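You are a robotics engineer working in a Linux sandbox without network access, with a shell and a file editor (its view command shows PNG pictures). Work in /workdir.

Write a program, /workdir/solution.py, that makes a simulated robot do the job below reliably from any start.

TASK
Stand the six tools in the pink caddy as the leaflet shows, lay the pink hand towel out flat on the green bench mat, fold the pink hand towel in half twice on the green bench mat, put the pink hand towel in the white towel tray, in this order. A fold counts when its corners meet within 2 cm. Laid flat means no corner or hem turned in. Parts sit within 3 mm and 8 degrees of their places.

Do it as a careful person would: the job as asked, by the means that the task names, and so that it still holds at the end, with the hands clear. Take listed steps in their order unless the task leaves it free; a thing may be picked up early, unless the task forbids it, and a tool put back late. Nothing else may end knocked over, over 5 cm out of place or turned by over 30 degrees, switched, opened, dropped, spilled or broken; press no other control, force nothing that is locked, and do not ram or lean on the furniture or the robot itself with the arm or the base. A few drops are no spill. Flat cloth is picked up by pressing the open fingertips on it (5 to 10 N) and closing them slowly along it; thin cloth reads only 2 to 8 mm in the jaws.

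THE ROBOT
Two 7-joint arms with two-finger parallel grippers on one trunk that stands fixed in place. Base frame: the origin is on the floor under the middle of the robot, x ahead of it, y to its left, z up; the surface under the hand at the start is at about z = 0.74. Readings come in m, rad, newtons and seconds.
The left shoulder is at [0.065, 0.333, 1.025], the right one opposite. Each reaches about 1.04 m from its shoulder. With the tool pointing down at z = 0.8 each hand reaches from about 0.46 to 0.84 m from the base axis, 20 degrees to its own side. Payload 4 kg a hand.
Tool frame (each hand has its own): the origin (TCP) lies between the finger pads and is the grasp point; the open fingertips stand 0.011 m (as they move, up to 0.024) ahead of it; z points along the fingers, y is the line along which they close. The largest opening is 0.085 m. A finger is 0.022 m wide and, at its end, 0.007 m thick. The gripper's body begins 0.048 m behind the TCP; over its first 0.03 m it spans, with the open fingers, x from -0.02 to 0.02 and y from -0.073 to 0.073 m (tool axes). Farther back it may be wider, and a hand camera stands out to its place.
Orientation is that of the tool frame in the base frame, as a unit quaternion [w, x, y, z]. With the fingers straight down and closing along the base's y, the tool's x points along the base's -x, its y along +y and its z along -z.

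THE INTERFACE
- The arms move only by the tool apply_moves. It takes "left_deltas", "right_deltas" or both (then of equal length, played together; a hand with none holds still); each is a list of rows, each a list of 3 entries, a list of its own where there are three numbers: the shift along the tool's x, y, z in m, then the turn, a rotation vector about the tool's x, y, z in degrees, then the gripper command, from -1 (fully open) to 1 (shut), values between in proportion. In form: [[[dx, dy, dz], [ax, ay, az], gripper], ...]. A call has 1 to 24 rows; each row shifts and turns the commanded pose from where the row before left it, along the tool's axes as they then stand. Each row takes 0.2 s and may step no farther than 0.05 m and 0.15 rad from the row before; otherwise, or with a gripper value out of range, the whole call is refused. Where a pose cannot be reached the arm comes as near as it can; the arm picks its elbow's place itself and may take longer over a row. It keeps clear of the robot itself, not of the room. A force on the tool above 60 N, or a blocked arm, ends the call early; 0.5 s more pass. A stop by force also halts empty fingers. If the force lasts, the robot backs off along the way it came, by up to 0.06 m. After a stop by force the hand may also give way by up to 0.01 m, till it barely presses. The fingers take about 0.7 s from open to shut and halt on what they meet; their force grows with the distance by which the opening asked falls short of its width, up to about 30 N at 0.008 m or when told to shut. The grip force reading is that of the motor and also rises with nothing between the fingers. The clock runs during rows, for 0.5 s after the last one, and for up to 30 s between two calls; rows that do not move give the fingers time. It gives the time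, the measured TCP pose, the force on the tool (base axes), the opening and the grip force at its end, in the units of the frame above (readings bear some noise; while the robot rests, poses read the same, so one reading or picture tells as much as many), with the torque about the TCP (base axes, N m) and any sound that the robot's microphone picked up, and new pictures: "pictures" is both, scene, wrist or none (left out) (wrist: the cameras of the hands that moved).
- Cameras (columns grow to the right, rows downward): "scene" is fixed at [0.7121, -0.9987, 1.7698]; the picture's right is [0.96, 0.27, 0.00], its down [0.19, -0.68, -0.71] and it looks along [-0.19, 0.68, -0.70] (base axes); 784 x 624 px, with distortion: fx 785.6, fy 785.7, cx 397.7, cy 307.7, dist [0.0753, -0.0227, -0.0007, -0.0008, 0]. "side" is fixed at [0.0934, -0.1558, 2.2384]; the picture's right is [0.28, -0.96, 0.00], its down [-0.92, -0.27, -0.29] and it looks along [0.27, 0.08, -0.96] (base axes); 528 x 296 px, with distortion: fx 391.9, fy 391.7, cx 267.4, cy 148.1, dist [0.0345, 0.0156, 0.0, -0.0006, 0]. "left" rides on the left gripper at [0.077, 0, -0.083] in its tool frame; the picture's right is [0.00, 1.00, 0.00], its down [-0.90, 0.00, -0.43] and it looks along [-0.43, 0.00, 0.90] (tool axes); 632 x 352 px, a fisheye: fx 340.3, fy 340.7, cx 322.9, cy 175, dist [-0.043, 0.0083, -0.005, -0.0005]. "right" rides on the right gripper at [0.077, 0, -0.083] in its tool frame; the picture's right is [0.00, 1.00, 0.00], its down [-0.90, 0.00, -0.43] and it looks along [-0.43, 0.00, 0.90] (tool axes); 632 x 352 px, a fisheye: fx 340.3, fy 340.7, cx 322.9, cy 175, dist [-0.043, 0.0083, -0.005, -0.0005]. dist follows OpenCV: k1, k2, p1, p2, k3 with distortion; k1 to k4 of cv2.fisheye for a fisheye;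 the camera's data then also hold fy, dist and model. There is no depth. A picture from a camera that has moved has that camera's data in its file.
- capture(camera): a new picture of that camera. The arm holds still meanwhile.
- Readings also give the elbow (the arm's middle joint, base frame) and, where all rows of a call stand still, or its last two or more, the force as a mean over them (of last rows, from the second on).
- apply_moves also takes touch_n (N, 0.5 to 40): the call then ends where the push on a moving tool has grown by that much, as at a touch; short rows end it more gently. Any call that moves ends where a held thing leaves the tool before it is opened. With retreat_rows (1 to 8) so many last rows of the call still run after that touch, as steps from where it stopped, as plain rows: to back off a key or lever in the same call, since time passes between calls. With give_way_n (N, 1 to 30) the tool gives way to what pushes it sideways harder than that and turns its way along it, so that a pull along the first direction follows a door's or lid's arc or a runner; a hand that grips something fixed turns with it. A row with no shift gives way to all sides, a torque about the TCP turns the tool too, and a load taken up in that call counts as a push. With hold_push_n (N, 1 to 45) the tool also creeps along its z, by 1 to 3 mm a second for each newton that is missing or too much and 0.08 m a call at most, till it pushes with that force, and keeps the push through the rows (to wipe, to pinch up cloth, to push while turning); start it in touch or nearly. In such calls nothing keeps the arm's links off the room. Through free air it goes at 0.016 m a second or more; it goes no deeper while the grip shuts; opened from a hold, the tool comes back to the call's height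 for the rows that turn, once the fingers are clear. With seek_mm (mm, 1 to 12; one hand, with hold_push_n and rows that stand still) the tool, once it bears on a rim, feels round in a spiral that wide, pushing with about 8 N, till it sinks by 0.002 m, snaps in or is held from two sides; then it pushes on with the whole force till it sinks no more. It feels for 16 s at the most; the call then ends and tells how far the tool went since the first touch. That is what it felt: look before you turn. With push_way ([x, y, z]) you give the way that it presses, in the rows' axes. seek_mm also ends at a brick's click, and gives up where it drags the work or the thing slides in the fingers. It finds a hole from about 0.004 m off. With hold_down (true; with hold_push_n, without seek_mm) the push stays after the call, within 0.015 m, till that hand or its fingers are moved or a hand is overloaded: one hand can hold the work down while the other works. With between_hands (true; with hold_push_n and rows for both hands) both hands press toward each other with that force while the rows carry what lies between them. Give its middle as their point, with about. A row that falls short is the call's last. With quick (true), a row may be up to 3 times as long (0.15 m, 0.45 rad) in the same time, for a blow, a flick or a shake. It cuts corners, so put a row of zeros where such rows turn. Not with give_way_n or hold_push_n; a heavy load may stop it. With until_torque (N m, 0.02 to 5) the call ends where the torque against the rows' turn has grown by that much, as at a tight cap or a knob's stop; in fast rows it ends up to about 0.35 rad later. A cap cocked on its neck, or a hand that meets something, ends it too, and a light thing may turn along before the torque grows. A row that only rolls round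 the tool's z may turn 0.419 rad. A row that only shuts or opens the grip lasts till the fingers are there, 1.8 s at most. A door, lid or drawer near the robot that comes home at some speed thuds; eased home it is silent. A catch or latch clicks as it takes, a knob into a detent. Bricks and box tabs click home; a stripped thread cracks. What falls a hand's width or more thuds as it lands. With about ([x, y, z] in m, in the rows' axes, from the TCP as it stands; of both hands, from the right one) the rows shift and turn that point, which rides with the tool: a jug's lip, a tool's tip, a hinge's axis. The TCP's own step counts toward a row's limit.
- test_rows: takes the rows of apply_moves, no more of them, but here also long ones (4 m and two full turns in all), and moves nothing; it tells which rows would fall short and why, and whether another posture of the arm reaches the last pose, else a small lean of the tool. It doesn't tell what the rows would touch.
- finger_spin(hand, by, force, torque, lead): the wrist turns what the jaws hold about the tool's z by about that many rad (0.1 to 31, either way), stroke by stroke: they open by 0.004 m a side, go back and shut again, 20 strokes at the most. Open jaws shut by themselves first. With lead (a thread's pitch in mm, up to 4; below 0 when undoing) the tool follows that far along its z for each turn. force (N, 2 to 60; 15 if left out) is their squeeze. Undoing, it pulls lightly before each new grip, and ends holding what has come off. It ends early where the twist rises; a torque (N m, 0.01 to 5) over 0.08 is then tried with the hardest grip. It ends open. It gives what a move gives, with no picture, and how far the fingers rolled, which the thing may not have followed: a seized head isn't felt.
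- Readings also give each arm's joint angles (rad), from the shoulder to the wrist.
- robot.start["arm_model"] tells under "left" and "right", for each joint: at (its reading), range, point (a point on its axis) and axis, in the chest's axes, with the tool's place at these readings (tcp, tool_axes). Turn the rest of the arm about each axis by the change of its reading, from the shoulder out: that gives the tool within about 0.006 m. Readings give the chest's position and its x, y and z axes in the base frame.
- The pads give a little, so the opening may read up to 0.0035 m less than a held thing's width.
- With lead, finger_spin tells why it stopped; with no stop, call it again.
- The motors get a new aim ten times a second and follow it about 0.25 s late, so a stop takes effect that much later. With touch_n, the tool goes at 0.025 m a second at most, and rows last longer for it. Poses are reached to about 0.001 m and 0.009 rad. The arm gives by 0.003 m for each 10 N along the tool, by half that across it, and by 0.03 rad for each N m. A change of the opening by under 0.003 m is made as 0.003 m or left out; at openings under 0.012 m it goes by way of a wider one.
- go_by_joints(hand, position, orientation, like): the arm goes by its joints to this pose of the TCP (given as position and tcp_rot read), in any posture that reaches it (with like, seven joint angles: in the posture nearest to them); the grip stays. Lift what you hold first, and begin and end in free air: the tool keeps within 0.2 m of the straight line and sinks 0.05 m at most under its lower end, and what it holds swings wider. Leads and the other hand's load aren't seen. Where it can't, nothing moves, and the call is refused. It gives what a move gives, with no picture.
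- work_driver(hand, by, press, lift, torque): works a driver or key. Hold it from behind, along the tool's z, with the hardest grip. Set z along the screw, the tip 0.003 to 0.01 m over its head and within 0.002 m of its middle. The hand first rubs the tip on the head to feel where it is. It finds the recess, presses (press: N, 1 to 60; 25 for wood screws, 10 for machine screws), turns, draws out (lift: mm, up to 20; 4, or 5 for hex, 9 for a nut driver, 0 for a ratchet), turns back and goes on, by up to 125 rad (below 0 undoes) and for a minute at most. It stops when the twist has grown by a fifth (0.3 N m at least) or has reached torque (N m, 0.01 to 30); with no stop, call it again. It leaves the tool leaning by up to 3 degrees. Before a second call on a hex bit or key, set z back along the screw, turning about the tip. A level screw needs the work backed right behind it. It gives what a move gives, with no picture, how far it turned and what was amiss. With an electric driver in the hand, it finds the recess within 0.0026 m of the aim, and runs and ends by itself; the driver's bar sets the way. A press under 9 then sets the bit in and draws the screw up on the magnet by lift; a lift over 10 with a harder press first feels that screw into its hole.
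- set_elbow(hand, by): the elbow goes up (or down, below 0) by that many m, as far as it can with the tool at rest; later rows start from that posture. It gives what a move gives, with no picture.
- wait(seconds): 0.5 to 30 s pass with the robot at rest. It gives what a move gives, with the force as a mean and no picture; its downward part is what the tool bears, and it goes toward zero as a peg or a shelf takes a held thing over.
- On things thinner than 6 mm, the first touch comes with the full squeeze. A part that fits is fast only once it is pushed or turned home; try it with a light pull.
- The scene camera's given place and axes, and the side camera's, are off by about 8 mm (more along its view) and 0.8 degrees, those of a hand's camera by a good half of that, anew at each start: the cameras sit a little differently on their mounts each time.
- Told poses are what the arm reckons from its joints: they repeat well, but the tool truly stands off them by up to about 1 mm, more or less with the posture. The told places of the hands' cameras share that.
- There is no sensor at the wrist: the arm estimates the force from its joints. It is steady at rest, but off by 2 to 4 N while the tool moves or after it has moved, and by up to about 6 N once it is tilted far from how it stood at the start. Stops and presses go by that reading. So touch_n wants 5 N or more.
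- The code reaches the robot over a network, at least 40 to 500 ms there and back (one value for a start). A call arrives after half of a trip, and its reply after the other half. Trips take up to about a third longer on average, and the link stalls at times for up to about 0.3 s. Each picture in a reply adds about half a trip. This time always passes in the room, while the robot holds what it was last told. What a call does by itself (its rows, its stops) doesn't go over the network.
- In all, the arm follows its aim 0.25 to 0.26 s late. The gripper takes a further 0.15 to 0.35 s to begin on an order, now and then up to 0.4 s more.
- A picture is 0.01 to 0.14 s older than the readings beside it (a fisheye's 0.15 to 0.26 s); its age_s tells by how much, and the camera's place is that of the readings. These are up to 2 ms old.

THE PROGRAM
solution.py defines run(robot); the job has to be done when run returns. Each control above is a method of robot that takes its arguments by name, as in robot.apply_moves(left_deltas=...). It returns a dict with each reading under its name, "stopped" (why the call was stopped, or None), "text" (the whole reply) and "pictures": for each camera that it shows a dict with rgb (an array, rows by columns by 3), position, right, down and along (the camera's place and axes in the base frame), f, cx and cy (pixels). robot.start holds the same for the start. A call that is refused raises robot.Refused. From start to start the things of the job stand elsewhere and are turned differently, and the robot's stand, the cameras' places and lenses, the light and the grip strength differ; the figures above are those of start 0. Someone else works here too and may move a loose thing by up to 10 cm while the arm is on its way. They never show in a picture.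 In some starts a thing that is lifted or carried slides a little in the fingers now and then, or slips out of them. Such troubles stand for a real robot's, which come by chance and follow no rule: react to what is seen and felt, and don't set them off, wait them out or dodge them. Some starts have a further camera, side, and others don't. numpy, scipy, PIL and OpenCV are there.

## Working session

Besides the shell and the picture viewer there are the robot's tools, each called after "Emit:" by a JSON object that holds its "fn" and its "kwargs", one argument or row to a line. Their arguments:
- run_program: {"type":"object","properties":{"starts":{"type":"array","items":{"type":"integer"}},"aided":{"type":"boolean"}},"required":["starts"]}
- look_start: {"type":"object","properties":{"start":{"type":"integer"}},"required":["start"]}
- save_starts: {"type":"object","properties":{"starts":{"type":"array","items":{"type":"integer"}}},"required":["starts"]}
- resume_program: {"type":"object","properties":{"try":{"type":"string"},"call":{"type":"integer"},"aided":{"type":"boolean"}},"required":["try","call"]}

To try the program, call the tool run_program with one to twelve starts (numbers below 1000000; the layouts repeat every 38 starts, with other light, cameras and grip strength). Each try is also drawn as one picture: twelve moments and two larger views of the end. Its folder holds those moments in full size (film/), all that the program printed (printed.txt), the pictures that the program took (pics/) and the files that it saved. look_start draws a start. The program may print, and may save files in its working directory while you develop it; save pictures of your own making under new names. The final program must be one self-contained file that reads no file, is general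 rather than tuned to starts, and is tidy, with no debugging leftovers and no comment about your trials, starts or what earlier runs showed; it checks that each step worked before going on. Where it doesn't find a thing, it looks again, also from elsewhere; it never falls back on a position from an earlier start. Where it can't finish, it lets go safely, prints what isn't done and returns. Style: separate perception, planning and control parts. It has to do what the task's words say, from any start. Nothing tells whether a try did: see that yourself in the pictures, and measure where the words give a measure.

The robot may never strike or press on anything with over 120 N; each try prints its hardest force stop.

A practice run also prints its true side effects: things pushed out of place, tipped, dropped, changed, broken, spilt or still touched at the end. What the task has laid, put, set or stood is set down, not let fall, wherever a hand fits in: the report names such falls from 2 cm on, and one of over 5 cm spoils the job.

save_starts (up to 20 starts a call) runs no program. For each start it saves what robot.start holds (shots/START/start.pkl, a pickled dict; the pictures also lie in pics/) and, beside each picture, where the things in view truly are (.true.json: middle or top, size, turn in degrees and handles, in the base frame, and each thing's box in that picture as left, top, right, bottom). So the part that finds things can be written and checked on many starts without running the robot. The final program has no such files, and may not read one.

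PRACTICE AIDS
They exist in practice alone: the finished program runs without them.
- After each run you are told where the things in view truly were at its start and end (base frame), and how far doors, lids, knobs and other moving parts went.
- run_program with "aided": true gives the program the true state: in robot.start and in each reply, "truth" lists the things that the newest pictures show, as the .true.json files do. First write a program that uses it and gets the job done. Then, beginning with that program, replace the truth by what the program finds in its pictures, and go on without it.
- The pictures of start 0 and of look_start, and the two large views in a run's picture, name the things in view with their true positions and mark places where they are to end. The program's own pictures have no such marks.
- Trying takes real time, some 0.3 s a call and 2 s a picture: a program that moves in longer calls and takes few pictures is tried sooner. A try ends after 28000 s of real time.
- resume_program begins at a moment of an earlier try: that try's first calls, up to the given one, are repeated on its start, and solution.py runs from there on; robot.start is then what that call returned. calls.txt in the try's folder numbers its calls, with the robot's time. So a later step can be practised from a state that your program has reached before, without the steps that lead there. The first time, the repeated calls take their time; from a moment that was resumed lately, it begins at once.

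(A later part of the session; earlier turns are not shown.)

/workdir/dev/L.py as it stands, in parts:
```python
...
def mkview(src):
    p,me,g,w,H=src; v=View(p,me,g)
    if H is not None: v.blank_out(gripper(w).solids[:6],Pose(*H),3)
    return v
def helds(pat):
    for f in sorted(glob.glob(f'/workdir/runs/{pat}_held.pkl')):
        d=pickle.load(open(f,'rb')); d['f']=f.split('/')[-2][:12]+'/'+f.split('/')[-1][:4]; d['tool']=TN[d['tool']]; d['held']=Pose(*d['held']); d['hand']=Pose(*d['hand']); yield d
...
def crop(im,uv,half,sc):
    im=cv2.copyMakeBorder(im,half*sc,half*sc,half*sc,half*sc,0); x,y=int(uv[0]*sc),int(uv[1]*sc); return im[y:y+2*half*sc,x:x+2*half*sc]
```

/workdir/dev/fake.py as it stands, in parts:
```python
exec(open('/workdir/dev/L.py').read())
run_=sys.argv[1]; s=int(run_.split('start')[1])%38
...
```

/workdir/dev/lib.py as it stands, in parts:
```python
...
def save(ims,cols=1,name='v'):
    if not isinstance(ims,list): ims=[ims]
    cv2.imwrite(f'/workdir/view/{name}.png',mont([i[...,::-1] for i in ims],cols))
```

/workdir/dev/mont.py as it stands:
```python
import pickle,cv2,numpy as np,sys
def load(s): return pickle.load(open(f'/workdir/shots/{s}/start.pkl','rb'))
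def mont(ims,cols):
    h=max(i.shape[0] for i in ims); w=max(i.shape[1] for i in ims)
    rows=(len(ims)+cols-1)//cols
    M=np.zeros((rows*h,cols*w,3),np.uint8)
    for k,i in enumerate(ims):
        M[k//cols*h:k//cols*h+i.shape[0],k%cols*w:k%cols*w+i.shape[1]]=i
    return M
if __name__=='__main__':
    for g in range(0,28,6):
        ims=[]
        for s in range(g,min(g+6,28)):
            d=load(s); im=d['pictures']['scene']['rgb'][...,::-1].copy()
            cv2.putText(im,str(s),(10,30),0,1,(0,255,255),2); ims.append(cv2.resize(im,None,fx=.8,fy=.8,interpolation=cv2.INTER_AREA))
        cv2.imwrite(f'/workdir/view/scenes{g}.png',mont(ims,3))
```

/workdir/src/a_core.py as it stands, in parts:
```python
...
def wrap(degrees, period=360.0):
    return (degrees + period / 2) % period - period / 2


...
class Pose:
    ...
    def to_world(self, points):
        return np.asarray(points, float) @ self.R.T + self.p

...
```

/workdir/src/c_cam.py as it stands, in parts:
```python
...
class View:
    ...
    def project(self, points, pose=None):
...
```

```bash
cd /workdir; cat dev/lib.py; grep -l "INHAND" runs/*/log.txt | tr '\n' ' '; echo; grep -H "INHAND dusting" runs/*/log.txt | cut -c6-170; grep -H "find dusting" runs/*/log.txt | awk '{print}' | sed 's/.*runs.//' | cut -c1-190 | head -60
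```

```text
import json,glob,pickle,sys,os,time
sys.path.insert(0,'/workdir/dev')
for _f in open('/workdir/dev/parts.txt').read().split(): exec(compile(open(f'/workdir/src/{_f}.py').read(),_f,'exec'))
from mont import mont,load
from tab import truth
np.set_printoptions(precision=4,suppress=True,linewidth=200)
def rundir(run): return glob.glob(f'/workdir/runs/{run}')[0]
def readpic(f):
    d=json.load(open(f[:-4]+'.json')); d['rgb']=cv2.imread(f)[...,::-1].copy(); d['file']=f; return d
def pic(run,name): return readpic(f'{rundir(run)}/pics/{name}.png')
def pics(run,cam): return [readpic(f) for f in sorted(glob.glob(f'{rundir(run)}/pics/*_{cam}.png'))]
def ortho(v,o,ax,ay,w,h,res):
    g=np.array(o)+np.arange(w)[None,:,None]*res*np.array(ax)+np.arange(h)[:,None,None]*res*np.array(ay)
    uv=v.project(g).astype(np.float32); return cv2.remap(v.rgb,uv[...,0],uv[...,1],cv2.INTER_LINEAR)
def save(ims,cols=1,name='v'):
    if not isinstance(ims,list): ims=[ims]
    cv2.imwrite(f'/workdir/view/{name}.png',mont([i[...,::-1] for i in ims],cols))
runs/008_start11/log.txt runs/008_start12/log.txt runs/008_start13/log.txt runs/008_start14/log.txt runs/008_start15/log.txt runs/008_start16/log.txt runs/008_start8/log.txt runs/008_start9/log.txt runs/009_start13/log.txt runs/009_start16/log.txt runs/009_start17/log.txt runs/009_start18/log.txt runs/010_start0/log.txt runs/010_start13/log.txt runs/010_start16/log.txt runs/010_start17/log.txt runs/068_start117/log.txt runs/068_start118/log.txt runs/068_start119/log.txt runs/068_start121/log.txt runs/068_start126/log.txt runs/068_start127/log.txt runs/068_start129/log.txt runs/068_start136/log.txt runs/068_start137/log.txt runs/068_start138/log.txt runs/068_start140/log.txt runs/068_start141/log.txt 
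009_start13/log.txt: 256.8   367 INHAND dusting brush true-nominal [ 1.3 -0.4 -0.3] true-fit [ 1.3 -0.4 -0.3] fit tip [0. 0. 0.] tilt 0 yaw -1.2
009_start13/log.txt: 261.3   379 INHAND dusting brush true-nominal [ 1.7 -0.6  0. ] true-fit [ 1.7 -0.6  0. ] fit tip [0. 0. 0.] tilt 0 yaw -1.3
010_start0/log.txt: 142.4   291 INHAND dusting brush true-nominal [-0.2 -0.2  1.4] true-fit [-0.2 -0.2 -0.6] fit tip [0. 0. 0.] tilt 0 yaw -16.6
010_start0/log.txt: 145.4   300 INHAND dusting brush true-nominal [-0.7  0.2  1. ] true-fit [-0.7  0.2 -1. ] fit tip [0. 0. 0.] tilt 0 yaw -16.7
010_start13/log.txt: 210.0   416 INHAND dusting brush true-nominal [0.2 0.5 1.1] true-fit [ 0.2  0.5 -0.9] fit tip [0. 0. 0.] tilt 0 yaw 6.8
010_start13/log.txt: 213.2   424 INHAND dusting brush true-nominal [-0.7  0.   1.2] true-fit [-0.7  0.   0.2] fit tip [0. 0. 0.] tilt 0 yaw 6.7
010_start16/log.txt: 154.0   312 INHAND dusting brush true-nominal [-1.3 -0.7  0. ] true-fit [-1.3 -0.7 -2. ] fit tip [0. 0. 0.] tilt 1 yaw 0.3
010_start16/log.txt: 157.7   321 INHAND dusting brush true-nominal [-1.4 -0.4  0.5] true-fit [-1.4 -0.4 -1.5] fit tip [0. 0. 0.] tilt 1 yaw -4.2
010_start17/log.txt: 157.2   321 INHAND dusting brush true-nominal [ 0.4 -1.4  0.7] true-fit [ 0.4 -1.4 -0.3] fit tip [0. 0. 0.] tilt 0 yaw 0.2
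010_start17/log.txt: 160.5   329 INHAND dusting brush true-nominal [-0.  -1.6  0.5] true-fit [-0.  -1.6 -0.5] fit tip [0. 0. 0.] tilt 0 yaw 0.2
068_start118/log.txt: 180.3   387 INHAND dusting brush true-nominal [-0.2 -0.8  0.7] true-fit [-0.2 -0.8 -1.3] fit tip [0. 0. 0.] tilt 0 yaw -0.1
068_start118/log.txt: 183.2   396 INHAND dusting brush true-nominal [ 0.1 -0.5  0.4] true-fit [ 0.1 -0.5 -1.6] fit tip [0. 0. 0.] tilt 0 yaw -0.1
068_start119/log.txt: 160.6   336 INHAND dusting brush true-nominal [-0.4 -1.5  0.4] true-fit [-0.4 -1.5 -0.6] fit tip [0. 0. 0.] tilt 0 yaw 0.4
068_start119/log.txt: 163.9   346 INHAND dusting brush true-nominal [-0.4 -1.9  0.8] true-fit [-0.4 -1.9 -0.2] fit tip [0. 0. 0.] tilt 0 yaw 0.4
068_start121/log.txt: 204.3   423 INHAND dusting brush true-nominal [-0.3  1.  -0.7] true-fit [-0.3  1.   0.3] fit tip [0. 0. 0.] tilt 1 yaw -7.6
068_start121/log.txt: 207.8   432 INHAND dusting brush true-nominal [ 0.   0.6 -0.8] true-fit [0.  0.6 1.2] fit tip [0. 0. 0.] tilt 1 yaw -7.6
068_start121/log.txt: 247.6   522 INHAND dusting brush true-nominal [-0.   2.1 -0.7] true-fit [2.3 1.5 0.2] fit tip [2. 3. 0.] tilt 4 yaw -7.6
068_start121/log.txt: 251.1   531 INHAND dusting brush true-nominal [-0.6  1.9 -1.3] true-fit [-0.6  1.9 -1.3] fit tip [0. 0. 0.] tilt 4 yaw -8.3
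068_start121/log.txt: 290.8   617 INHAND dusting brush true-nominal [-0.7  3.1 -1.1] true-fit [3.  2.2 1.7] fit tip [ 3.  5. -0.] tilt 5 yaw -7.6
068_start121/log.txt: 294.4   625 INHAND dusting brush true-nominal [-0.4  2.5 -1.7] true-fit [-24.2   8.2  23.1] fit tip [-10. -17.  -0.] tilt 4 yaw -7.7
068_start121/log.txt: 366.4   754 INHAND dusting brush true-nominal [ 0.1 -1.7  0.3] true-fit [ 0.1 -1.7 -1.7] fit tip [0. 0. 0.] tilt 2 yaw -0.3
068_start121/log.txt: 369.7   763 INHAND dusting brush true-nominal [ 0.1 -2.1  0.4] true-fit [ 0.1 -2.1  0.4] fit tip [0. 0. 0.] tilt 2 yaw -0.3
068_start126/log.txt: 254.1   471 INHAND dusting brush true-nominal [ 0.2 -0.7  1. ] true-fit [ 0.2 -0.7  1. ] fit tip [0. 0. 0.] tilt 0 yaw -3.1
068_start126/log.txt: 257.6   480 INHAND dusting brush true-nominal [-0.  -0.6  0.8] true-fit [-0.  -0.6  1.8] fit tip [0. 0. 0.] tilt 0 yaw -3.1
068_start127/log.txt: 256.5   542 INHAND dusting brush true-nominal [-1.8 -1.1  0.3] true-fit [-1.8 -1.1 -0.7] fit tip [0. 0. 0.] tilt 0 yaw 0.9
068_start127/log.txt: 259.5   550 INHAND dusting brush true-nominal [-2.3 -0.4  0.3] true-fit [-2.3 -0.4 -0.7] fit tip [0. 0. 0.] tilt 0 yaw 0.9
068_start129/log.txt: 170.4   355 INHAND dusting brush true-nominal [ 0.2 -0.3  1.7] true-fit [ 0.2 -0.3 -0.3] fit tip [0. 0. 0.] tilt 0 yaw 28.2
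068_start129/log.txt: 174.2   365 INHAND dusting brush true-nominal [0.2 0.6 0.9] true-fit [ 0.2  0.6 -1.1] fit tip [0. 0. 0.] tilt 0 yaw 28.2
068_start129/log.txt: 215.7   468 INHAND dusting brush true-nominal [-2.9 -0.8  0.9] true-fit [ 0.7 -0.3 -2.3] fit tip [3. 6. 0.] tilt 5 yaw 29.7
068_start129/log.txt: 221.6   482 INHAND dusting brush true-nominal [-3.3  0.1  0.2] true-fit [-2.8  0.2 -3.7] fit tip [0. 0. 0.] tilt 2 yaw 29.9
068_start136/log.txt: 152.3   333 INHAND dusting brush true-nominal [-0.4  1.8  0.3] true-fit [-0.4  1.8 -1.7] fit tip [0. 0. 0.] tilt 2 yaw 24.4
068_start136/log.txt: 155.7   344 INHAND dusting brush true-nominal [-0.5  2.1 -0.2] true-fit [-0.5  2.1 -1.2] fit tip [0. 0. 0.] tilt 3 yaw 24.4
068_start136/log.txt: 196.2   444 INHAND dusting brush true-nominal [-8.2  2.9  9.4] true-fit [-0.1  5.6 -0.1] fit tip [ 0. 20.  0.] tilt 13 yaw 22.5
068_start136/log.txt: 202.0   461 INHAND dusting brush true-nominal [-11.4   2.5   7.3] true-fit [-39.6  -7.2  25.4] fit tip [ -0. -20.   0.] tilt 12 yaw 23.0
068_start137/log.txt: 225.2   458 INHAND dusting brush true-nominal [-0.2 -0.6  0.6] true-fit [-0.2 -0.6  1.6] fit tip [0. 0. 0.] tilt 0 yaw -3.5
068_start137/log.txt: 228.2   467 INHAND dusting brush true-nominal [-1.  -1.1  0. ] true-fit [-1.  -1.1  0. ] fit tip [0. 0. 0.] tilt 0 yaw -3.5
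068_start138/log.txt: 134.3   294 INHAND dusting brush true-nominal [-0.7  0.4  0.4] true-fit [-0.7  0.4 -1.6] fit tip [0. 0. 0.] tilt 0 yaw 1.3
068_start138/log.txt: 137.5   303 INHAND dusting brush true-nominal [-0.3  0.8  0.4] true-fit [-0.3  0.8 -1.6] fit tip [0. 0. 0.] tilt 0 yaw 1.3
068_start140/log.txt: 199.2   453 INHAND dusting brush true-nominal [-1.4 -0.4 -1.9] true-fit [-1.4 -0.4  0.1] fit tip [0. 0. 0.] tilt 1 yaw -0.5
068_start140/log.txt: 202.1   462 INHAND dusting brush true-nominal [-1.5 -0.4 -1.5] true-fit [-1.5 -0.4  1.5] fit tip [0. 0. 0.] tilt 1 yaw -0.4
068_start141/log.txt: 169.9   362 INHAND dusting brush true-nominal [ 0.8 -0.1 -1.9] true-fit [ 0.8 -0.1 -0.9] fit tip [0. 0. 0.] tilt 1 yaw -0.3
068_start141/log.txt: 173.3   371 INHAND dusting brush true-nominal [ 1.1  0.4 -1.5] true-fit [1.1 0.4 0.5] fit tip [0. 0. 0.] tilt 1 yaw -0.3
006_start0/log.txt:  41.4    58 find dusting brush [0.2936 0.2976 0.74  ] yaw 18.7 z [0. 0. 1.] TRUE [0.293, 0.296, 0.789] yaw 137.0 tilt 0 z [0.74, 0.839]
006_start0/log.txt: 136.3   217 find dusting brush [0.293  0.2981 0.74  ] yaw 18.6 z [0. 0. 1.] TRUE [0.293, 0.296, 0.789] yaw 137.0 tilt 0 z [0.74, 0.839]
006_start0/log.txt: 189.9   297 find dusting brush [0.2932 0.2978 0.74  ] yaw 21.0 z [0. 0. 1.] TRUE [0.293, 0.296, 0.789] yaw 137.0 tilt 0 z [0.74, 0.839]
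006_start0/log.txt: 244.2   374 find dusting brush [0.2933 0.2979 0.74  ] yaw 19.2 z [0. 0. 1.] TRUE [0.293, 0.296, 0.789] yaw 137.0 tilt 0 z [0.74, 0.839]
006_start0/log.txt: 296.9   455 find dusting brush [0.2937 0.2977 0.74  ] yaw 21.9 z [0. 0. 1.] TRUE [0.293, 0.296, 0.789] yaw 137.0 tilt 0 z [0.74, 0.839]
006_start0/log.txt: 350.2   539 find dusting brush [0.2932 0.2977 0.74  ] yaw 23.0 z [0. 0. 1.] TRUE [0.293, 0.296, 0.789] yaw 137.0 tilt 0 z [0.74, 0.839]
006_start1/log.txt:  48.2    68 find dusting brush [0.4491 0.1734 0.74  ] yaw 35.4 z [0. 0. 1.] TRUE [0.449, 0.173, 0.789] yaw 29.0 tilt 0 z [0.74, 0.839]
006_start1/log.txt: 159.8   249 find dusting brush [0.449  0.1733 0.74  ] yaw 35.4 z [0. 0. 1.] TRUE [0.449, 0.173, 0.789] yaw 29.0 tilt 0 z [0.74, 0.839]
006_start1/log.txt: 214.2   325 find dusting brush [0.4492 0.1734 0.74  ] yaw 35.1 z [0. 0. 1.] TRUE [0.449, 0.173, 0.789] yaw 29.0 tilt 0 z [0.74, 0.839]
006_start1/log.txt: 268.4   407 find dusting brush [0.4492 0.1733 0.74  ] yaw 36.8 z [0. 0. 1.] TRUE [0.449, 0.173, 0.789] yaw 29.0 tilt 0 z [0.74, 0.839]
006_start1/log.txt: 323.4   487 find dusting brush [0.4488 0.1735 0.74  ] yaw 30.8 z [0. 0. 1.] TRUE [0.449, 0.173, 0.789] yaw 29.0 tilt 0 z [0.74, 0.839]
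006_start1/log.txt: 378.4   581 find dusting brush [0.4491 0.1733 0.74  ] yaw 36.3 z [0. 0. 1.] TRUE [0.449, 0.173, 0.789] yaw 29.0 tilt 0 z [0.74, 0.839]
006_start10/log.txt:  47.8    69 find dusting brush [0.4363 0.4101 0.744 ] yaw -90.7 z [0. 0. 1.] TRUE [0.437, 0.41, 0.793] yaw -91.0 tilt 0 z [0.744, 0.843]
006_start10/log.txt: 205.6   333 find dusting brush [0.4364 0.4099 0.744 ] yaw -90.7 z [0. 0. 1.] TRUE [0.437, 0.41, 0.793] yaw -91.0 tilt 0 z [0.744, 0.843]
006_start10/log.txt: 238.0   387 find dusting brush [0.4369 0.4102 0.744 ] yaw -90.7 z [0. 0. 1.] TRUE [0.437, 0.41, 0.793] yaw -91.0 tilt 0 z [0.744, 0.843]
006_start10/log.txt: 270.4   433 find dusting brush [0.4367 0.4101 0.744 ] yaw -90.8 z [0. 0. 1.] TRUE [0.437, 0.41, 0.793] yaw -91.0 tilt 0 z [0.744, 0.843]
006_start10/log.txt: 302.8   483 find dusting brush [0.4367 0.41   0.744 ] yaw -90.8 z [0. 0. 1.] TRUE [0.437, 0.41, 0.793] yaw -91.0 tilt 0 z [0.744, 0.843]
006_start24/log.txt:  46.2    68 find dusting brush [0.4658 0.1258 0.74  ] yaw 27.2 z [0. 0. 1.] TRUE [0.466, 0.127, 0.789] yaw -142.0 tilt 0 z [0.74, 0.839]
006_start24/log.txt: 165.8   273 find dusting brush [0.4659 0.1257 0.74  ] yaw 31.0 z [0. 0. 1.] TRUE [0.466, 0.127, 0.789] yaw -142.0 tilt 0 z [0.74, 0.839]
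006_start24/log.txt: 225.6   348 find dusting brush [0.4658 0.126  0.74  ] yaw 27.2 z [0. 0. 1.] TRUE [0.466, 0.127, 0.789] yaw -142.0 tilt 0 z [0.74, 0.839]
006_start24/log.txt: 285.9   441 find dusting brush [0.4657 0.1259 0.74  ] yaw 39.0 z [0. 0. 1.] TRUE [0.466, 0.127, 0.789] yaw -142.0 tilt 0 z [0.74, 0.839]
006_start24/log.txt: 345.5   529 find dusting brush [0.4659 0.1256 0.74  ] yaw 28.4 z [0. 0. 1.] TRUE [0.466, 0.127, 0.789] yaw -142.0 tilt 0 z [0.74, 0.839]
006_start24/log.txt: 405.6   644 find dusting brush [0.4659 0.1258 0.74  ] yaw 29.7 z [0. 0. 1.] TRUE [0.466, 0.127, 0.789] yaw -142.0 tilt 0 z [0.74, 0.839]
007_start0/log.txt:  41.2    58 find dusting brush [0.2936 0.2972 0.74  ] yaw 23.3 z [0. 0. 1.] TRUE [0.293, 0.296, 0.789] yaw 137.0 tilt 0 z [0.74, 0.839]
007_start0/log.txt: 159.6   242 find dusting brush [0.2935 0.298  0.74  ] yaw 18.5 z [0. 0. 1.] TRUE [0.293, 0.297, 0.789] yaw 137.0 tilt 0 z [0.74, 0.839]
007_start0/log.txt: 204.5   301 find dusting brush [0.2931 0.2987 0.74  ] yaw 18.2 z [0. 0. 1.] TRUE [0.293, 0.297, 0.789] yaw 137.0 tilt 0 z [0.74, 0.839]
007_start0/log.txt: 250.2   371 find dusting brush [0.2932 0.2988 0.74  ] yaw 18.2 z [0. 0. 1.] TRUE [0.293, 0.297, 0.789] yaw 137.0 tilt 0 z [0.74, 0.839]
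007_start0/log.txt: 295.5   447 find dusting brush [0.293  0.2988 0.74  ] yaw 20.1 z [0. 0. 1.] TRUE [0.293, 0.297, 0.789] yaw 137.0 tilt 0 z [0.74, 0.839]
007_start0/log.txt: 341.5   542 find dusting brush [0.293  0.2992 0.74  ] yaw 21.6 z [0. 0. 1.] TRUE [0.293, 0.298, 0.789] yaw 137.0 tilt 0 z [0.74, 0.839]
007_start1/log.txt:  48.1    77 find dusting brush [0.4492 0.1733 0.74  ] yaw 33.6 z [0. 0. 1.] TRUE [0.449, 0.173, 0.789] yaw 29.0 tilt 0 z [0.74, 0.839]
007_start1/log.txt: 202.5   296 find dusting brush [0.4492 0.1732 0.74  ] yaw 36.8 z [0. 0. 1.] TRUE [0.449, 0.173, 0.789] yaw 28.0 tilt 0 z [0.74, 0.839]
007_start1/log.txt: 269.5   389 find dusting brush [0.4495 0.1733 0.74  ] yaw 37.7 z [0. 0. 1.] TRUE [0.449, 0.173, 0.789] yaw 29.0 tilt 0 z [0.74, 0.839]
007_start1/log.txt: 335.4   498 find dusting brush [0.4493 0.1729 0.74  ] yaw 36.6 z [0. 0. 1.] TRUE [0.449, 0.173, 0.789] yaw 29.0 tilt 0 z [0.74, 0.839]
007_start1/log.txt: 402.0   622 find dusting brush [0.4499 0.1723 0.74  ] yaw 35.7 z [0. 0. 1.] TRUE [0.449, 0.172, 0.789] yaw 28.0 tilt 0 z [0.74, 0.839]
007_start1/log.txt: 450.4   705 find dusting brush [0.4495 0.1725 0.74  ] yaw 37.0 z [0. 0. 1.] TRUE [0.449, 0.172, 0.789] yaw 28.0 tilt 0 z [0.74, 0.839]
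007_start2/log.txt:  43.6    74 find dusting brush [0.5558 0.288  0.74  ] yaw 3.8 z [0. 0. 1.] TRUE [0.558, 0.289, 0.789] yaw 0.0 tilt 0 z [0.74, 0.839]
007_start2/log.txt: 186.5   287 find dusting brush [0.556  0.2883 0.74  ] yaw 11.0 z [0. 0. 1.] TRUE [0.557, 0.289, 0.789] yaw 0.0 tilt 0 z [0.74, 0.839]
007_start2/log.txt: 233.4   358 find dusting brush [0.557  0.2884 0.74  ] yaw 1.3 z [0. 0. 1.] TRUE [0.557, 0.289, 0.789] yaw 0.0 tilt 0 z [0.74, 0.839]
007_start2/log.txt: 287.0   435 find dusting brush [0.5559 0.2883 0.74  ] yaw 6.6 z [0. 0. 1.] TRUE [0.557, 0.289, 0.789] yaw 0.0 tilt 0 z [0.74, 0.839]
007_start2/log.txt: 342.8   551 find dusting brush [0.5561 0.2883 0.74  ] yaw 0.5 z [0. 0. 1.] TRUE [0.557, 0.289, 0.789] yaw 1.0 tilt 0 z [0.74, 0.839]
007_start2/log.txt: 381.0   627 find dusting brush [0.5556 0.2884 0.74  ] yaw 10.9 z [0. 0. 1.] TRUE [0.557, 0.289, 0.789] yaw 1.0 tilt 0 z [0.74, 0.839]
007_start3/log.txt:  43.0    70 find dusting brush [0.5623 0.3268 0.74  ] yaw 4.6 z [0. 0. 1.] TRUE [0.563, 0.326, 0.789] yaw 120.0 tilt 0 z [0.74, 0.839]
007_start3/log.txt: 183.4   273 find dusting brush [0.5627 0.3264 0.74  ] yaw -0.2 z [0. 0. 1.] TRUE [0.563, 0.326, 0.789] yaw 120.0 tilt 0 z [0.74, 0.839]
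007_start3/log.txt: 242.2   353 find dusting brush [0.5621 0.3269 0.74  ] yaw 4.7 z [0. 0. 1.] TRUE [0.562, 0.327, 0.789] yaw 121.0 tilt 0 z [0.74, 0.839]
007_start3/log.txt: 300.6   434 find dusting brush [0.5617 0.3286 0.74  ] yaw 8.5 z [0. 0. 1.] TRUE [0.562, 0.328, 0.789] yaw 122.0 tilt 0 z [0.74, 0.839]
007_start3/log.txt: 359.4   557 find dusting brush [0.5616 0.3292 0.74  ] yaw 7.3 z [0. 0. 1.] TRUE [0.561, 0.329, 0.789] yaw 124.0 tilt 0 z [0.74, 0.839]
007_start3/log.txt: 417.4   665 find dusting brush [0.5618 0.3297 0.74  ] yaw 36.9 z [0. 0. 1.] TRUE [0.561, 0.329, 0.789] yaw 124.0 tilt 0 z [0.74, 0.839]
007_start4/log.txt:  44.1    66 find dusting brush [0.4162 0.4518 0.744 ] yaw -86.9 z [0. 0. 1.] TRUE [0.417, 0.451, 0.793] yaw -87.0 tilt 0 z [0.744, 0.843]
007_start5/log.txt:  43.3    77 find dusting brush [0.5788 0.3242 0.744 ] yaw -92.5 z [0. 0. 1.] TRUE [0.578, 0.325, 0.793] yaw -92.0 tilt 0 z [0.744, 0.843]
007_start5/log.txt: 165.5   263 find dusting brush [0.5793 0.3242 0.744 ] yaw -92.5 z [0. 0. 1.] TRUE [0.578, 0.325, 0.793] yaw -92.0 tilt 0 z [0.744, 0.843]
007_start5/log.txt: 265.9   417 find dusting brush [0.5785 0.3244 0.744 ] yaw -92.5 z [0. 0. 1.] TRUE [0.578, 0.325, 0.793] yaw -92.0 tilt 0 z [0.744, 0.843]
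007_start5/log.txt: 369.3   618 find dusting brush [0.5791 0.3244 0.744 ] yaw -92.4 z [0. 0. 1.] TRUE [0.578, 0.325, 0.793] yaw -92.0 tilt 0 z [0.744, 0.843]
007_start5/log.txt: 468.8   800 find dusting brush [0.5786 0.3244 0.744 ] yaw -92.5 z [0. 0. 1.] TRUE [0.578, 0.325, 0.793] yaw -92.0 tilt 0 z [0.744, 0.843]
007_start5/log.txt: 568.9   974 find dusting brush [0.5788 0.3242 0.744 ] yaw -92.4 z [0. 0. 1.] TRUE [0.578, 0.325, 0.793] yaw -92.0 tilt 0 z [0.744, 0.843]
007_start6/log.txt:  43.2    68 find dusting brush [0.5594 0.1738 0.74  ] yaw 2.4 z [0. 0. 1.] TRUE [0.56, 0.175, 0.789] yaw 121.0 tilt 0 z [0.74, 0.839]
007_start6/log.txt: 169.9   275 find dusting brush [0.5592 0.1742 0.74  ] yaw 3.7 z [0. 0. 1.] TRUE [0.56, 0.175, 0.789] yaw 121.0 tilt 0 z [0.74, 0.839]
007_start6/log.txt: 274.8   441 find dusting brush [0.559  0.1741 0.74  ] yaw 12.1 z [0. 0. 1.] TRUE [0.56, 0.175, 0.789] yaw 121.0 tilt 0 z [0.74, 0.839]
007_start6/log.txt: 380.8   660 find dusting brush [0.5603 0.1737 0.74  ] yaw 11.5 z [0. 0. 1.] TRUE [0.56, 0.175, 0.789] yaw 121.0 tilt 0 z [0.74, 0.839]
007_start6/log.txt: 485.6   871 find dusting brush [0.5595 0.1745 0.74  ] yaw 40.3 z [0. 0. 1.] TRUE [0.56, 0.175, 0.789] yaw 121.0 tilt 0 z [0.74, 0.839]
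007_start6/log.txt: 590.4  1047 find dusting brush [0.5602 0.1738 0.74  ] yaw 9.5 z [0. 0. 1.] TRUE [0.56, 0.175, 0.789] yaw 121.0 tilt 0 z [0.74, 0.839]
```

```bash
cd /workdir; cat src/d_plan.py
```

```text
# ---------------------------------------------------------------- keeping clear

AMPLE = 0.03
CEILING = BENCH_Z + CADDY_FLOOR + max(tool.height for tool in TOOLS) + 0.025
ORIGIN = Pose(np.zeros(3))


def lowest(load, pose):
    """The height of the lowest point of a load (shapes with their poses in the hand's frame)."""
    return min((pose @ place).to_world(shape.wireframe)[:, 2].min() for shape, place in load.items())


def gap_between(shape, pose, other, other_pose):
    """The least distance between two things, up to AMPLE."""
    relative = other_pose.inverse() @ pose
    if np.linalg.norm(relative.p) > shape.extent + other.extent + AMPLE:
        return AMPLE
    points = relative.to_world(shape.wireframe)
    low, high = other.wireframe.min(axis=0) - 0.05, other.wireframe.max(axis=0) + 0.05
    points = points[((points > low) & (points < high)).all(axis=1)]
    if not len(points):
        return AMPLE
    return min(AMPLE, other.gaps(points).min(), shape.gaps(relative.to_local(other.wireframe)).min())


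class Surroundings:
    """What one arm has to keep clear of: things, furniture and the other arm."""

    def __init__(self, arm, things, other_arm=None, other_joints=None):
        self.arm, self.mat, self.things = arm, things[MAT], without(things)
        self.other_balls = other_arm and other_arm.balls(other_joints)
        self.other_hand = other_arm and other_arm.forward(other_joints)[0]

    def fixed_gap(self, points, radii=0.0):
        return min((FURNITURE.gaps(self.mat.to_local(points)) - radii).min(), (ROBOT_STAND.gaps(points) - radii).min())

    def gap(self, pose, load, q=None, ignore=()):
        """The least distance from the hand and its load, and with q from the arm, to anything."""
        gaps = [AMPLE]
        for shape, place in load.items():
            gaps.append(self.fixed_gap((pose @ place).to_world(shape.wireframe)))
            gaps += [gap_between(shape, pose @ place, *thing) for thing in self.things.items() if thing[0] not in ignore]
            if self.other_hand:
                gaps.append(gap_between(shape, pose @ place, gripper(FULL_OPENING), self.other_hand))
        if q is not None:
            centres, radii = self.arm.balls(q)
            gaps.append(self.fixed_gap(centres[4:], radii[4:]))
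            if self.other_balls:
                gaps.append(gap_of_balls((centres, radii), self.other_balls))
        return min(gaps)

    def leaflet_gap(self, pose, load):
        return min(LEAFLET_SPACE.gaps(self.mat.to_local((pose @ place).to_world(shape.wireframe))).min()
                   for shape, place in load.items())

    def ascent(self, pose, load, extra=0.0):
        """Poses that lead from this one up to where the hand and its load pass over everything."""
        rise = CEILING + extra - lowest(load, pose)
        heights = np.linspace(0, rise, math.ceil(rise / 0.025) + 1)[1:] if rise > 0.005 else []
        return [self.arm.within_reach(pose.raised(height)) for height in heights]


def gap_of_balls(first, second):
    distances = np.linalg.norm(first[0][:, None] - second[0][None], axis=-1)
    return (distances - first[1][:, None] - second[1][None]).min()


@dataclass
class Route:
    """Straight moves up, a swing of the joints (or a straight move) to above the goal, straight moves down."""
    up: list
    over: Pose
    posture: np.ndarray
    down: list
    gap: float
    straight: bool


def plan_route(around, start, q, goal, load):
    """The clearest way from the start, with the joints at q, to the goal; None if there is none."""
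    arm, best = around.arm, None
    for swing, extra in itertools.product((0.0, 0.5, -0.5), (0.0, 0.04, 0.1)):
        up, down = around.ascent(start, load, extra), ([goal] + around.ascent(goal, load, extra))[::-1]
        lifted, posture = [q] + (arm.follow(q, up) or []), arm.posture(down[0], swing)
        if posture is None or arm.follow(posture, down[1:]) is None:
            continue
        count = math.ceil(np.abs(posture - lifted[-1]).max() / 0.15) + 2
        gap = AMPLE
        for q_now in np.linspace(lifted[-1], posture, count)[1:]:
            pose = arm.forward(q_now)[0]
            gap = min(gap, around.gap(pose, load, q_now), lowest(load, pose) - BENCH_Z - 0.05,
                      max(around.leaflet_gap(pose, load), 0.0) + 0.008)
        if best is None or gap > best.gap + 0.003:
            best = Route(up, down[0], posture, down[1:], gap, np.abs(posture - lifted[-1]).max() < 0.25)
        if gap > 0.012:
            break
    return best


def plan_journey(around, start, q, goal, load):
    """A clear route to the goal, or two by way of the open air over the mat; else None."""
    def clear(route):
        return route is not None and route.gap > 0.002

    direct = plan_route(around, start, q, goal, load)
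    if clear(direct):
        return [direct]
    side = np.sign(around.arm.shoulder[1])
    for y, x, share in itertools.product((0.2, 0.05), (-0.05, 0.05), (0.0, 1.0)):
        stop = Pose(around.mat.p + [x, side * y, 0.3], start.toward(goal, share).R)
        first = plan_route(around, start, q, stop, load)
        second = plan_route(around, first.over, first.posture, goal, load) if clear(first) else None
        if clear(second):
            return [first, second]
    return None


def plan_look(around, target, yaw, height, pitch=0.0):
    """A hand pose from which its camera sees the target from so high, clear of the fingers."""
    load = {gripper(FULL_OPENING): ORIGIN}
    toward_middle = unit(around.mat.p + [-0.1, 0.1, 0] - at_height(target, BENCH_Z))
    for retreat, lean in itertools.product((0.0, 0.04, 0.08, 0.14, 0.22), (0, 10, -10, 20)):
        R = hand_axes(yaw, pitch + lean)
        ray = R @ rot("y", -17) @ UP
        pose = Pose(at_height(target, BENCH_Z) + ray * height / ray[2] - R @ CAMERA_ON_HAND + retreat * toward_middle, R)
        pose = pose.raised(max(0.0, CEILING - lowest(load, pose)))
        q = around.arm.posture(pose)
        if q is not None and around.arm.joint_margin(q) > 0.1 and q[3] > 0.3:
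            if min(around.gap(pose, load, q), around.leaflet_gap(pose, load) + 0.01) > 0.02:
                return pose
    return None


# ---------------------------------------------------------------- gripping and standing tools

PLAY, PAD_LENGTH = 0.014, 0.025
BEST_MERIT = 0.02


@dataclass
class Grip:
    """The hand's turn and pitch against a tool, and how far from its foot the fingertips end."""
    turn: float
    pitch: float
    height: float

    def span(self, tool, length):
        """How far the tool reaches along the fingers' line, over that length from the fingertips up."""
        pieces = [solid for solid in tool.solids if solid.z1 > self.height and solid.z0 < self.height + length]
        return np.concatenate([solid.corners[:, :2] @ hand_axes(self.turn)[:2, 1] for solid in pieces])

    def width(self, tool):
        return np.ptp(self.span(tool, PAD_LENGTH))

    def opening(self, tool):
        """The opening with which the fingers come and go."""
        return np.ptp(self.span(tool, tool.height)) + PLAY

    def on(self, tool, pose):
        """The hand's pose for this grip on the tool."""
        R, span, width = hand_axes(self.turn, self.pitch), self.span(tool, PAD_LENGTH), self.width(tool)
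        tips = np.array([[x, y, fingertip_reach(width)] for x in (-0.011, 0.011) for y in (-width / 2, width / 2)])
        hand = pose @ Pose(R[:, 1] * (span.max() + span.min()) / 2 + UP * (self.height - (tips @ R[2]).min()), R)
        return hand.raised(max(0.0, BENCH_Z + 0.001 - hand.to_world(tips)[:, 2].min()))


def approach_merit(around, pose, opening, plumb, watched, carried=None):
    """How good it is to come down to this pose: room on the way, and a free view of the watched points.

    The last stretch, as long as plumb, has to be straight down. None if the pose will not do.
    """
    arm, hand = around.arm, gripper(opening)
    q = arm.posture(pose)
    if q is None or arm.joint_margin(q) < 0.12 or pose.R[2, 2] > -0.25:
        return None
    if np.linalg.norm(arm.within_reach(pose.raised(plumb)).p[:2] - pose.p[:2]) > 1e-4:
        return None
    low_things = [shape for shape in around.things if not isinstance(shape, Tool)]
    behind_fingers = pose.to_world(hand.wireframe[hand.wireframe[:, 2] < -0.02])
    gap = around.gap(pose, {hand: ORIGIN}, q, ignore=low_things)
    if min([gap, behind_fingers[:, 2].min() - BENCH_Z - 0.003]
           + [gap_between(hand, pose, shape, around.things[shape]) for shape in low_things]) < 0.0015:
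        return None
    load = {hand: ORIGIN, **(carried or {})}
    way = around.ascent(pose, load, 0.01)
    gap = min([gap] + [around.gap(step, load, ignore=low_things) for step in way[:5]])
    if gap < 0.0015 or arm.follow(q, way) is None:
        return None
    seen = in_sight(watched, pose.raised(plumb).to_world(CAMERA_ON_HAND), without(around.things, *low_things)).mean()
    return min(gap, 0.012) + 0.008 * seen + 0.2 * min(around.leaflet_gap(pose, {hand: ORIGIN}), 0.0)


def picking_merit(around, tool, pose, grip):
    body = pose.to_world(np.outer(np.linspace(0.4, 1.0, 6), UP * tool.height))
    return approach_merit(around, grip.on(tool, pose), grip.opening(tool), 0.03, body)


def seat_in_caddy(tool, caddy, turn):
    return socket(tool, CADDY, caddy) @ Pose(np.zeros(3), rot("z", turn))


def seating_merit(around, tool, held, opening, turn):
    seat = seat_in_caddy(tool, around.things[CADDY], turn)
    rim = socket(tool, CADDY, around.things[CADDY]).to_world(at_height(tool.hole, SOCKET_DEPTH))
    return approach_merit(around, seat @ held.inverse(), opening, CADDY.height, rim, {tool: held})


def plan_seating(around, tool, pose, tried=()):
    """The grip that serves best both to pick the tool and to stand it in the caddy, and its turn there."""
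    best, most = None, -np.inf
    height = tool.grip_height if stands(pose) else tool.lying_height or tool.grip_height
    for tilt in range(0 if stands(pose) else 40 if tool.lying_height else 32, 65, 8):
        if most > 2 * BEST_MERIT - 0.0004 * tilt - 0.002:
            break
        seatings = {}
        flats = tool.flats if stands(pose) else [tool.lying_flat]
        for flat, side, pitch in itertools.product(flats, (0, 180), {tilt, -tilt}):
            grip = Grip(flat + side, pitch, height)
            held = grip.on(tool, pose).inverse() @ pose
            picking = picking_merit(around, tool, pose, grip)
            for turn in range(0, 360, tool.symmetry) if picking is not None else ():
                key = ((grip.turn + turn) % 360, pitch)
                if key not in seatings:
                    seatings[key] = seating_merit(around, tool, held, grip.opening(tool), turn)
                if seatings[key] is not None and (grip, turn) not in tried:
                    twist = abs(wrap(seat_in_caddy(tool, around.things[CADDY], turn).yaw - pose.yaw)) * stands(pose)
                    merit = picking + seatings[key] - 0.0004 * tilt - 0.00001 * twist
                    if merit > most:
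                        best, most = (grip, turn), merit
    return best


def free_spots(things, count):
    """Places on the mat and beside it that are farthest from all things, the freest first."""
    chart = Chart(things[MAT].p[:2] + [-0.13, -0.1], things[MAT].p[:2] + [0.12, 0.5], 0.01)
    room = np.min([off_footprint(shape, pose, chart.xy) if stands(pose)
                   else np.linalg.norm(chart.xy - pose.to_world(UP * shape.height / 2)[:2], axis=-1) - shape.height / 2
                   for shape, pose in without(things).items()], axis=0)
    spots = []
    while len(spots) < count and room.max() > 0.03:
        spots.append(chart.xy[np.unravel_index(room.argmax(), room.shape)])
        room[np.linalg.norm(chart.xy - spots[-1], axis=-1) < 0.06] = 0
    return spots


def plan_relay(around, tool, pose):
    """For a tool that cannot go to the caddy from where it is: a grip, and a better place to set it down."""
    if stands(pose):
        grips = [Grip(flat + side, sign * tilt, tool.grip_height) for tilt in (0, 16, 32)
                 for flat in tool.flats for side in (0, 180) for sign in (1, -1)]
    else:
        grips = [Grip(tool.lying_flat + side, sign * tilt, 0.2 * tool.height) for tilt in (90, 100, 80, 110, 70, 120)
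                 for side in (0, 180) for sign in (1, -1)]
    merits = [picking_merit(around, tool, pose, grip) for grip in grips]
    grips = [grip for grip, merit in sorted(((g, m) for g, m in zip(grips, merits) if m is not None),
                                            key=lambda pair: -round(pair[1], 3))][:3]
    for spot in free_spots({**around.things, MAT: around.mat}, 6) if grips else ():
        toward_robot = heading(around.arm.shoulder[:2] - spot)
        for turn in (0, 30, -30, 60, -60, 90, -90, 120, -120):
            bearing = toward_robot + turn
            rest = (upright(spot, BENCH_Z, bearing) if stands(pose)
                    else lying(tool, spot - direction(bearing) * tool.height / 2, bearing))
            if min(gap_between(tool, rest, *thing) for thing in around.things.items()) < 0.012:
                continue
            grip = next((grip for grip in grips if picking_merit(around, tool, rest, grip) is not None), None)
            if grip and plan_seating(around, tool, rest):
                return grip, rest
    return None
```

```bash
cd /workdir; awk '$1>=150 && $1<=216' runs/068_start136/log.txt | cut -c1-260; echo; awk '$1>=205 && $1<=248' runs/068_start121/log.txt | cut -c1-260
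```

```text
 152.3   330   #63 go_by   | l [0.6783, 0.2174, 0.9938] e=[ 0.1 -0.1 -0.3] [-0.3 -0.2  0. ] F=[1.6, 1.5, -0.5] w=0.0271 gf=20.8  
 152.3   332   #64 capture left
 152.3   333 INHAND dusting brush true-nominal [-0.4  1.8  0.3] true-fit [-0.4  1.8 -1.7] fit tip [0. 0. 0.] tilt 2 yaw 24.4
 152.3   333 track caddy 212 / 253 [ 0.6 -0.3  0.9] [0.6756 0.2001 0.74  ] yaw 78.7 z [0. 0. 1.] TRUE [0.675, 0.201, 0.76] yaw 79.0 tilt 0 z [0.74, 0.78]
 155.7   339   #65 apply 6  | l [0.6792, 0.2169, 0.8833] e=[ 0.4 -0.3  0.2] [-0.2  0.2  0.1] F=[0.5, -1.8, 1.5] w=0.0271 gf=20.6  
 155.7   342   #66 capture left
 155.7   344 INHAND dusting brush true-nominal [-0.5  2.1 -0.2] true-fit [-0.5  2.1 -1.2] fit tip [0. 0. 0.] tilt 3 yaw 24.4
 155.7   344 track caddy 130 / 207 [-1.  -0.2 -1.7] [0.6746 0.1999 0.74  ] yaw 78.6 z [0. 0. 1.] TRUE [0.675, 0.201, 0.76] yaw 79.0 tilt 0 z [0.74, 0.78]
 159.1   350   #67 apply 11 {'touch_n': 8} | l [0.6781, 0.2168, 0.8737] e=[0. 0. 0.] [0. 0. 0.] F=[-0.8, -2.2, 0.5] w=0.0271 gf=21.1 stopped in row 6 (left hand): the force on the tool changed  
 160.5   353   #68 apply 3  | l [0.6774, 0.2169, 0.8752] e=[-0.5 -0.  -0.9] [0.1 0.1 0.3] F=[0.4, -1.3, 0.8] w=0.0271 gf=20.3  
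 162.0   357   #69 apply 9 {'touch_n': 8} | l [0.6784, 0.2168, 0.8731] e=[0. 0. 0.] [0. 0. 0.] F=[-0.7, -0.7, 1.9] w=0.0271 gf=20.5 stopped in row 4 (left hand): the force on the tool changed  
 163.6   360   #70 apply 4  | l [0.6771, 0.2175, 0.8759] e=[-0.8  0.5 -0.2] [-0.3 -0.1 -0.7] F=[0.2, -0.7, -0.2] w=0.0271 gf=21.1  
 165.1   364   #71 apply 9 {'touch_n': 8} | l [0.6783, 0.217, 0.873] e=[0. 0. 0.] [0. 0. 0.] F=[0.9, -1.4, 0.6] w=0.0271 gf=20.8 stopped in row 4 (left hand): the force on the tool changed  
 167.1   369   #72 apply 6  | l [0.6773, 0.2163, 0.8761] e=[-0.6 -0.6  0. ] [0.2 0.2 0.2] F=[1.3, -1.0, 0.5] w=0.0271 gf=20.7  
 168.7   373   #73 apply 9 {'touch_n': 8} | l [0.6777, 0.2173, 0.8731] e=[0. 0. 0.] [0. 0. 0.] F=[-0.3, -1.7, -0.2] w=0.0271 gf=21.0 stopped in row 4 (left hand): the force on the tool changed  
 170.8   378   #74 apply 7  | l [0.6775, 0.2169, 0.8763] e=[-0.4 -0.1  0.2] [ 0.1 -0.2  0. ] F=[1.7, -2.5, -0.2] w=0.0271 gf=20.4  
 172.3   381   #75 apply 9 {'touch_n': 8} | l [0.6782, 0.2163, 0.873] e=[0. 0. 0.] [0. 0. 0.] F=[0.7, -1.3, 1.2] w=0.0271 gf=21.3 stopped in row 4 (left hand): the force on the tool changed  
 173.8   385   #76 apply 4  | l [0.6766, 0.2168, 0.8738] e=[-1.3 -0.2 -0.3] [-0.1 -0.2  0.3] F=[1.1, -1.2, -1.1] w=0.0271 gf=20.9  
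 191.1   428   #77 apply 4 {'hold_push_n': 10, 'seek_mm': 4} | l [0.6822, 0.2155, 0.8679] e=[0. 0. 0.] [0. 0. 0.] F=[3.0, 1.8, 7.0] w=0.0268 gf=21.0  ['the left tool went since the first touch: [0.0041, -0.0016, -0.0049]']
 192.9   433   #78 apply 7 {'touch_n': 12} | l [0.6849, 0.2143, 0.8638] e=[0. 0. 0.] [0. 0. 0.] F=[1.0, -1.3, -1.2] w=0.0268 gf=21.1 stopped in row 5 (left hand): the force on the tool changed  
 194.2   437   #79 apply 3  | l [0.6852, 0.2145, 0.8859] e=[0.3 0.2 1.8] [-0.   0.1  0. ] F=[-0.8, -0.7, -1.9] w=0.0268 gf=20.0  
 196.2   441   #80 apply 6  | l [0.6779, 0.217, 0.9947] e=[-0.   0.   1.6] [-0.   0.2  0.1] F=[0.6, -0.1, -1.1] w=0.0268 gf=20.0  
 196.2   443   #81 capture left
 196.2   444 INHAND dusting brush true-nominal [-8.2  2.9  9.4] true-fit [-0.1  5.6 -0.1] fit tip [ 0. 20.  0.] tilt 13 yaw 22.5
 196.2   444 track caddy 211 / 257 [ 1.1 -0.2  2.3] [0.6757 0.1997 0.74  ] yaw 78.8 z [0. 0. 1.] TRUE [0.675, 0.201, 0.76] yaw 79.0 tilt 0 z [0.74, 0.78]
 200.2   453   #82 go_by   | l [0.6755, 0.2155, 0.9855] e=[ 0.1 -0.1  0.1] [ 0.2 -0.3 -0.2] F=[0.4, -0.2, -0.1] w=0.0268 gf=20.5  
 202.0   457   #83 apply 5  | l [0.6751, 0.2155, 0.8761] e=[-0.3 -0.1 -0.3] [ 0.1 -0.1 -0.3] F=[2.5, -0.4, -0.9] w=0.0268 gf=20.7  
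 202.0   460   #84 capture left
 202.0   461 INHAND dusting brush true-nominal [-11.4   2.5   7.3] true-fit [-39.6  -7.2  25.4] fit tip [ -0. -20.   0.] tilt 12 yaw 23.0
 202.0   461 track caddy 140 / 162 [-1.2 -0.1 -0.1] [0.6746 0.1995 0.74  ] yaw 78.8 z [0. 0. 1.] TRUE [0.675, 0.201, 0.76] yaw 79.0 tilt 0 z [0.74, 0.78]
 207.8   475   #85 apply 18 {'touch_n': 8} | l [0.6819, 0.2177, 0.8708] e=[0. 0. 0.] [0. 0. 0.] F=[-0.7, -1.8, 1.2] w=0.0268 gf=20.3  
 210.0   479   #86 apply 4  | l [0.682, 0.2178, 0.871] e=[0.1 0.1 0.2] [-0.   0.1  0. ] F=[-0.7, -1.7, 1.4] w=0.0415 gf=0.0  ['heard: thud']
 211.3   481   #87 apply 3  | l [0.6615, 0.2201, 0.9243] e=[-0.3 -0.2 -0.7] [ 0.2  0.3 -0. ] F=[1.2, -3.0, -1.3] w=0.0415 gf=0.0  
 213.5   484   #88 apply 3  | l [0.6616, 0.22, 0.9246] e=[-0.2 -0.3 -0.4] [ 0.2  0.3 -0. ] F=[2.7, -2.4, -1.5] w=0.0852 gf=0.0  
 213.5   486   #89 capture left
 213.5   486 track dusting brush 9 / 203 [ 0.  -0.3 -0.1] [0.678  0.2164 0.752 ] yaw 78.8 z [0. 0. 1.] TRUE [0.867, 0.301, 0.752] yaw 163.0 tilt 87 z [0.73, 0.773]
 213.5   486 SETBACK the dusting brush does not stand in its socket

 207.8   429   #78 apply 6  | l [0.6707, 0.4326, 0.886] e=[-0.3  0.2 -0.2] [-0.2  0.1 -0.2] F=[1.8, -2.5, 2.0] w=0.0272 gf=38.3  
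 207.8   431   #79 capture left
 207.8   432 INHAND dusting brush true-nominal [ 0.   0.6 -0.8] true-fit [0.  0.6 1.2] fit tip [0. 0. 0.] tilt 1 yaw -7.6
 207.8   432 track caddy 201 / 225 [-0.8 -1.2  0.3] [0.6745 0.4482 0.74  ] yaw -103.7 z [0. 0. 1.] TRUE [0.675, 0.449, 0.76] yaw -104.0 tilt 0 z [0.74, 0.78]
 211.4   439   #80 apply 11 {'touch_n': 8} | l [0.6711, 0.4307, 0.8727] e=[0. 0. 0.] [0. 0. 0.] F=[3.0, -2.5, 1.9] w=0.0272 gf=38.6 stopped in row 7 (left hand): the force on the tool changed  
 212.8   443   #81 apply 3  | l [0.6688, 0.4316, 0.8797] e=[-1.4  0.4  0.5] [ 0.1 -0.5  0. ] F=[1.9, -2.6, -0.1] w=0.0272 gf=38.4  
 214.4   446   #82 apply 9 {'touch_n': 8} | l [0.6704, 0.4323, 0.8743] e=[0. 0. 0.] [0. 0. 0.] F=[2.2, -0.6, 1.7] w=0.0272 gf=38.0 stopped in row 4 (left hand): the force on the tool changed  
 216.0   450   #83 apply 4  | l [0.6682, 0.4312, 0.8793] e=[-2.  -0.1  0.1] [ 0.1  0.1 -0.3] F=[2.0, -1.2, 1.0] w=0.0272 gf=37.9  
 217.7   453   #84 apply 9 {'touch_n': 8} | l [0.6689, 0.4302, 0.8747] e=[0. 0. 0.] [0. 0. 0.] F=[1.1, -3.0, 1.8] w=0.0272 gf=38.6 stopped in row 5 (left hand): the force on the tool changed  
 219.7   457   #85 apply 6  | l [0.6702, 0.4314, 0.8785] e=[ 0.   0.3 -0.7] [ 0.  -0.5 -0.2] F=[2.3, -1.8, -0.5] w=0.0272 gf=38.3  
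 221.3   461   #86 apply 9 {'touch_n': 8} | l [0.6706, 0.4317, 0.8742] e=[0. 0. 0.] [0. 0. 0.] F=[1.7, -1.3, 1.9] w=0.0272 gf=38.6 stopped in row 4 (left hand): the force on the tool changed  
 223.5   464   #87 apply 7  | l [0.67, 0.4315, 0.8786] e=[-0.2  0.2 -0.6] [0.1 0.1 0. ] F=[1.8, -1.0, 0.0] w=0.0272 gf=38.1  
 225.2   469   #88 apply 9 {'touch_n': 8} | l [0.6704, 0.4308, 0.8745] e=[0. 0. 0.] [0. 0. 0.] F=[0.8, -1.7, 0.7] w=0.0272 gf=38.6 stopped in row 5 (left hand): the force on the tool changed  
 226.7   472   #89 apply 4  | l [0.6702, 0.4314, 0.8768] e=[ 0.   0.2 -0.4] [-0.1  0.2  0.5] F=[0.4, -1.9, -0.2] w=0.0272 gf=38.4  
 244.3   513   #90 apply 4 {'hold_push_n': 10, 'seek_mm': 4} | l [0.6697, 0.4311, 0.874] e=[0. 0. 0.] [0. 0. 0.] F=[0.8, -0.3, 7.9] w=0.0268 gf=38.4  ['the left tool went since the first touch: [-0.0005, -0.0002, -0.0004]']
 245.5   516   #91 apply 2  | l [0.6682, 0.4304, 0.8818] e=[0. 0. 0.] [0. 0. 0.] F=[1.5, -2.7, 1.8] w=0.0268 gf=38.4  
 247.6   519   #92 apply 6  | l [0.6698, 0.4308, 0.9959] e=[-0.4 -0.4 -0.3] [ 0.2 -0.  -0.2] F=[1.6, -1.5, 0.9] w=0.0268 gf=38.4  
 247.6   521   #93 capture left
 247.6   522 INHAND dusting brush true-nominal [-0.   2.1 -0.7] true-fit [2.3 1.5 0.2] fit tip [2. 3. 0.] tilt 4 yaw -7.6
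 247.6   522 track caddy 245 / 258 [ 0.9  1.1 -0.5] [0.6754 0.4493 0.74  ] yaw -103.7 z [0. 0. 1.] TRUE [0.675, 0.449, 0.76] yaw -104.0 tilt 0 z [0.74, 0.78]
```

```bash
cd /workdir; cat > dev/t30.py <<'EOF'
exec(open('/workdir/dev/L.py').read())
ims=[]
for d in helds('068_*/d*'):
    if d['tool'].name!='dusting brush': continue
    v=mkview(d['view']); P=d['hand']@d['held']
    uv=v.project(P.to_world([0,0,0.035]))
    im=cv2.resize(v.rgb,None,fx=2,fy=2,interpolation=cv2.INTER_CUBIC)
    im=(255*(im/255.)**0.6).astype(np.uint8)
    c=crop(im,uv,50,2).copy()
    x=d['truth'].get('dusting brush',{})
    cv2.putText(c,d['f'][9:]+' %d'%wrap(x['yaw']-P.yaw,60),(2,12),0,0.4,(255,0,0),1)
    ims.append(c)
print(len(ims)); save(ims[:32],8)
EOF
timeout 200 python3 dev/t30.py
```

```text
32
```

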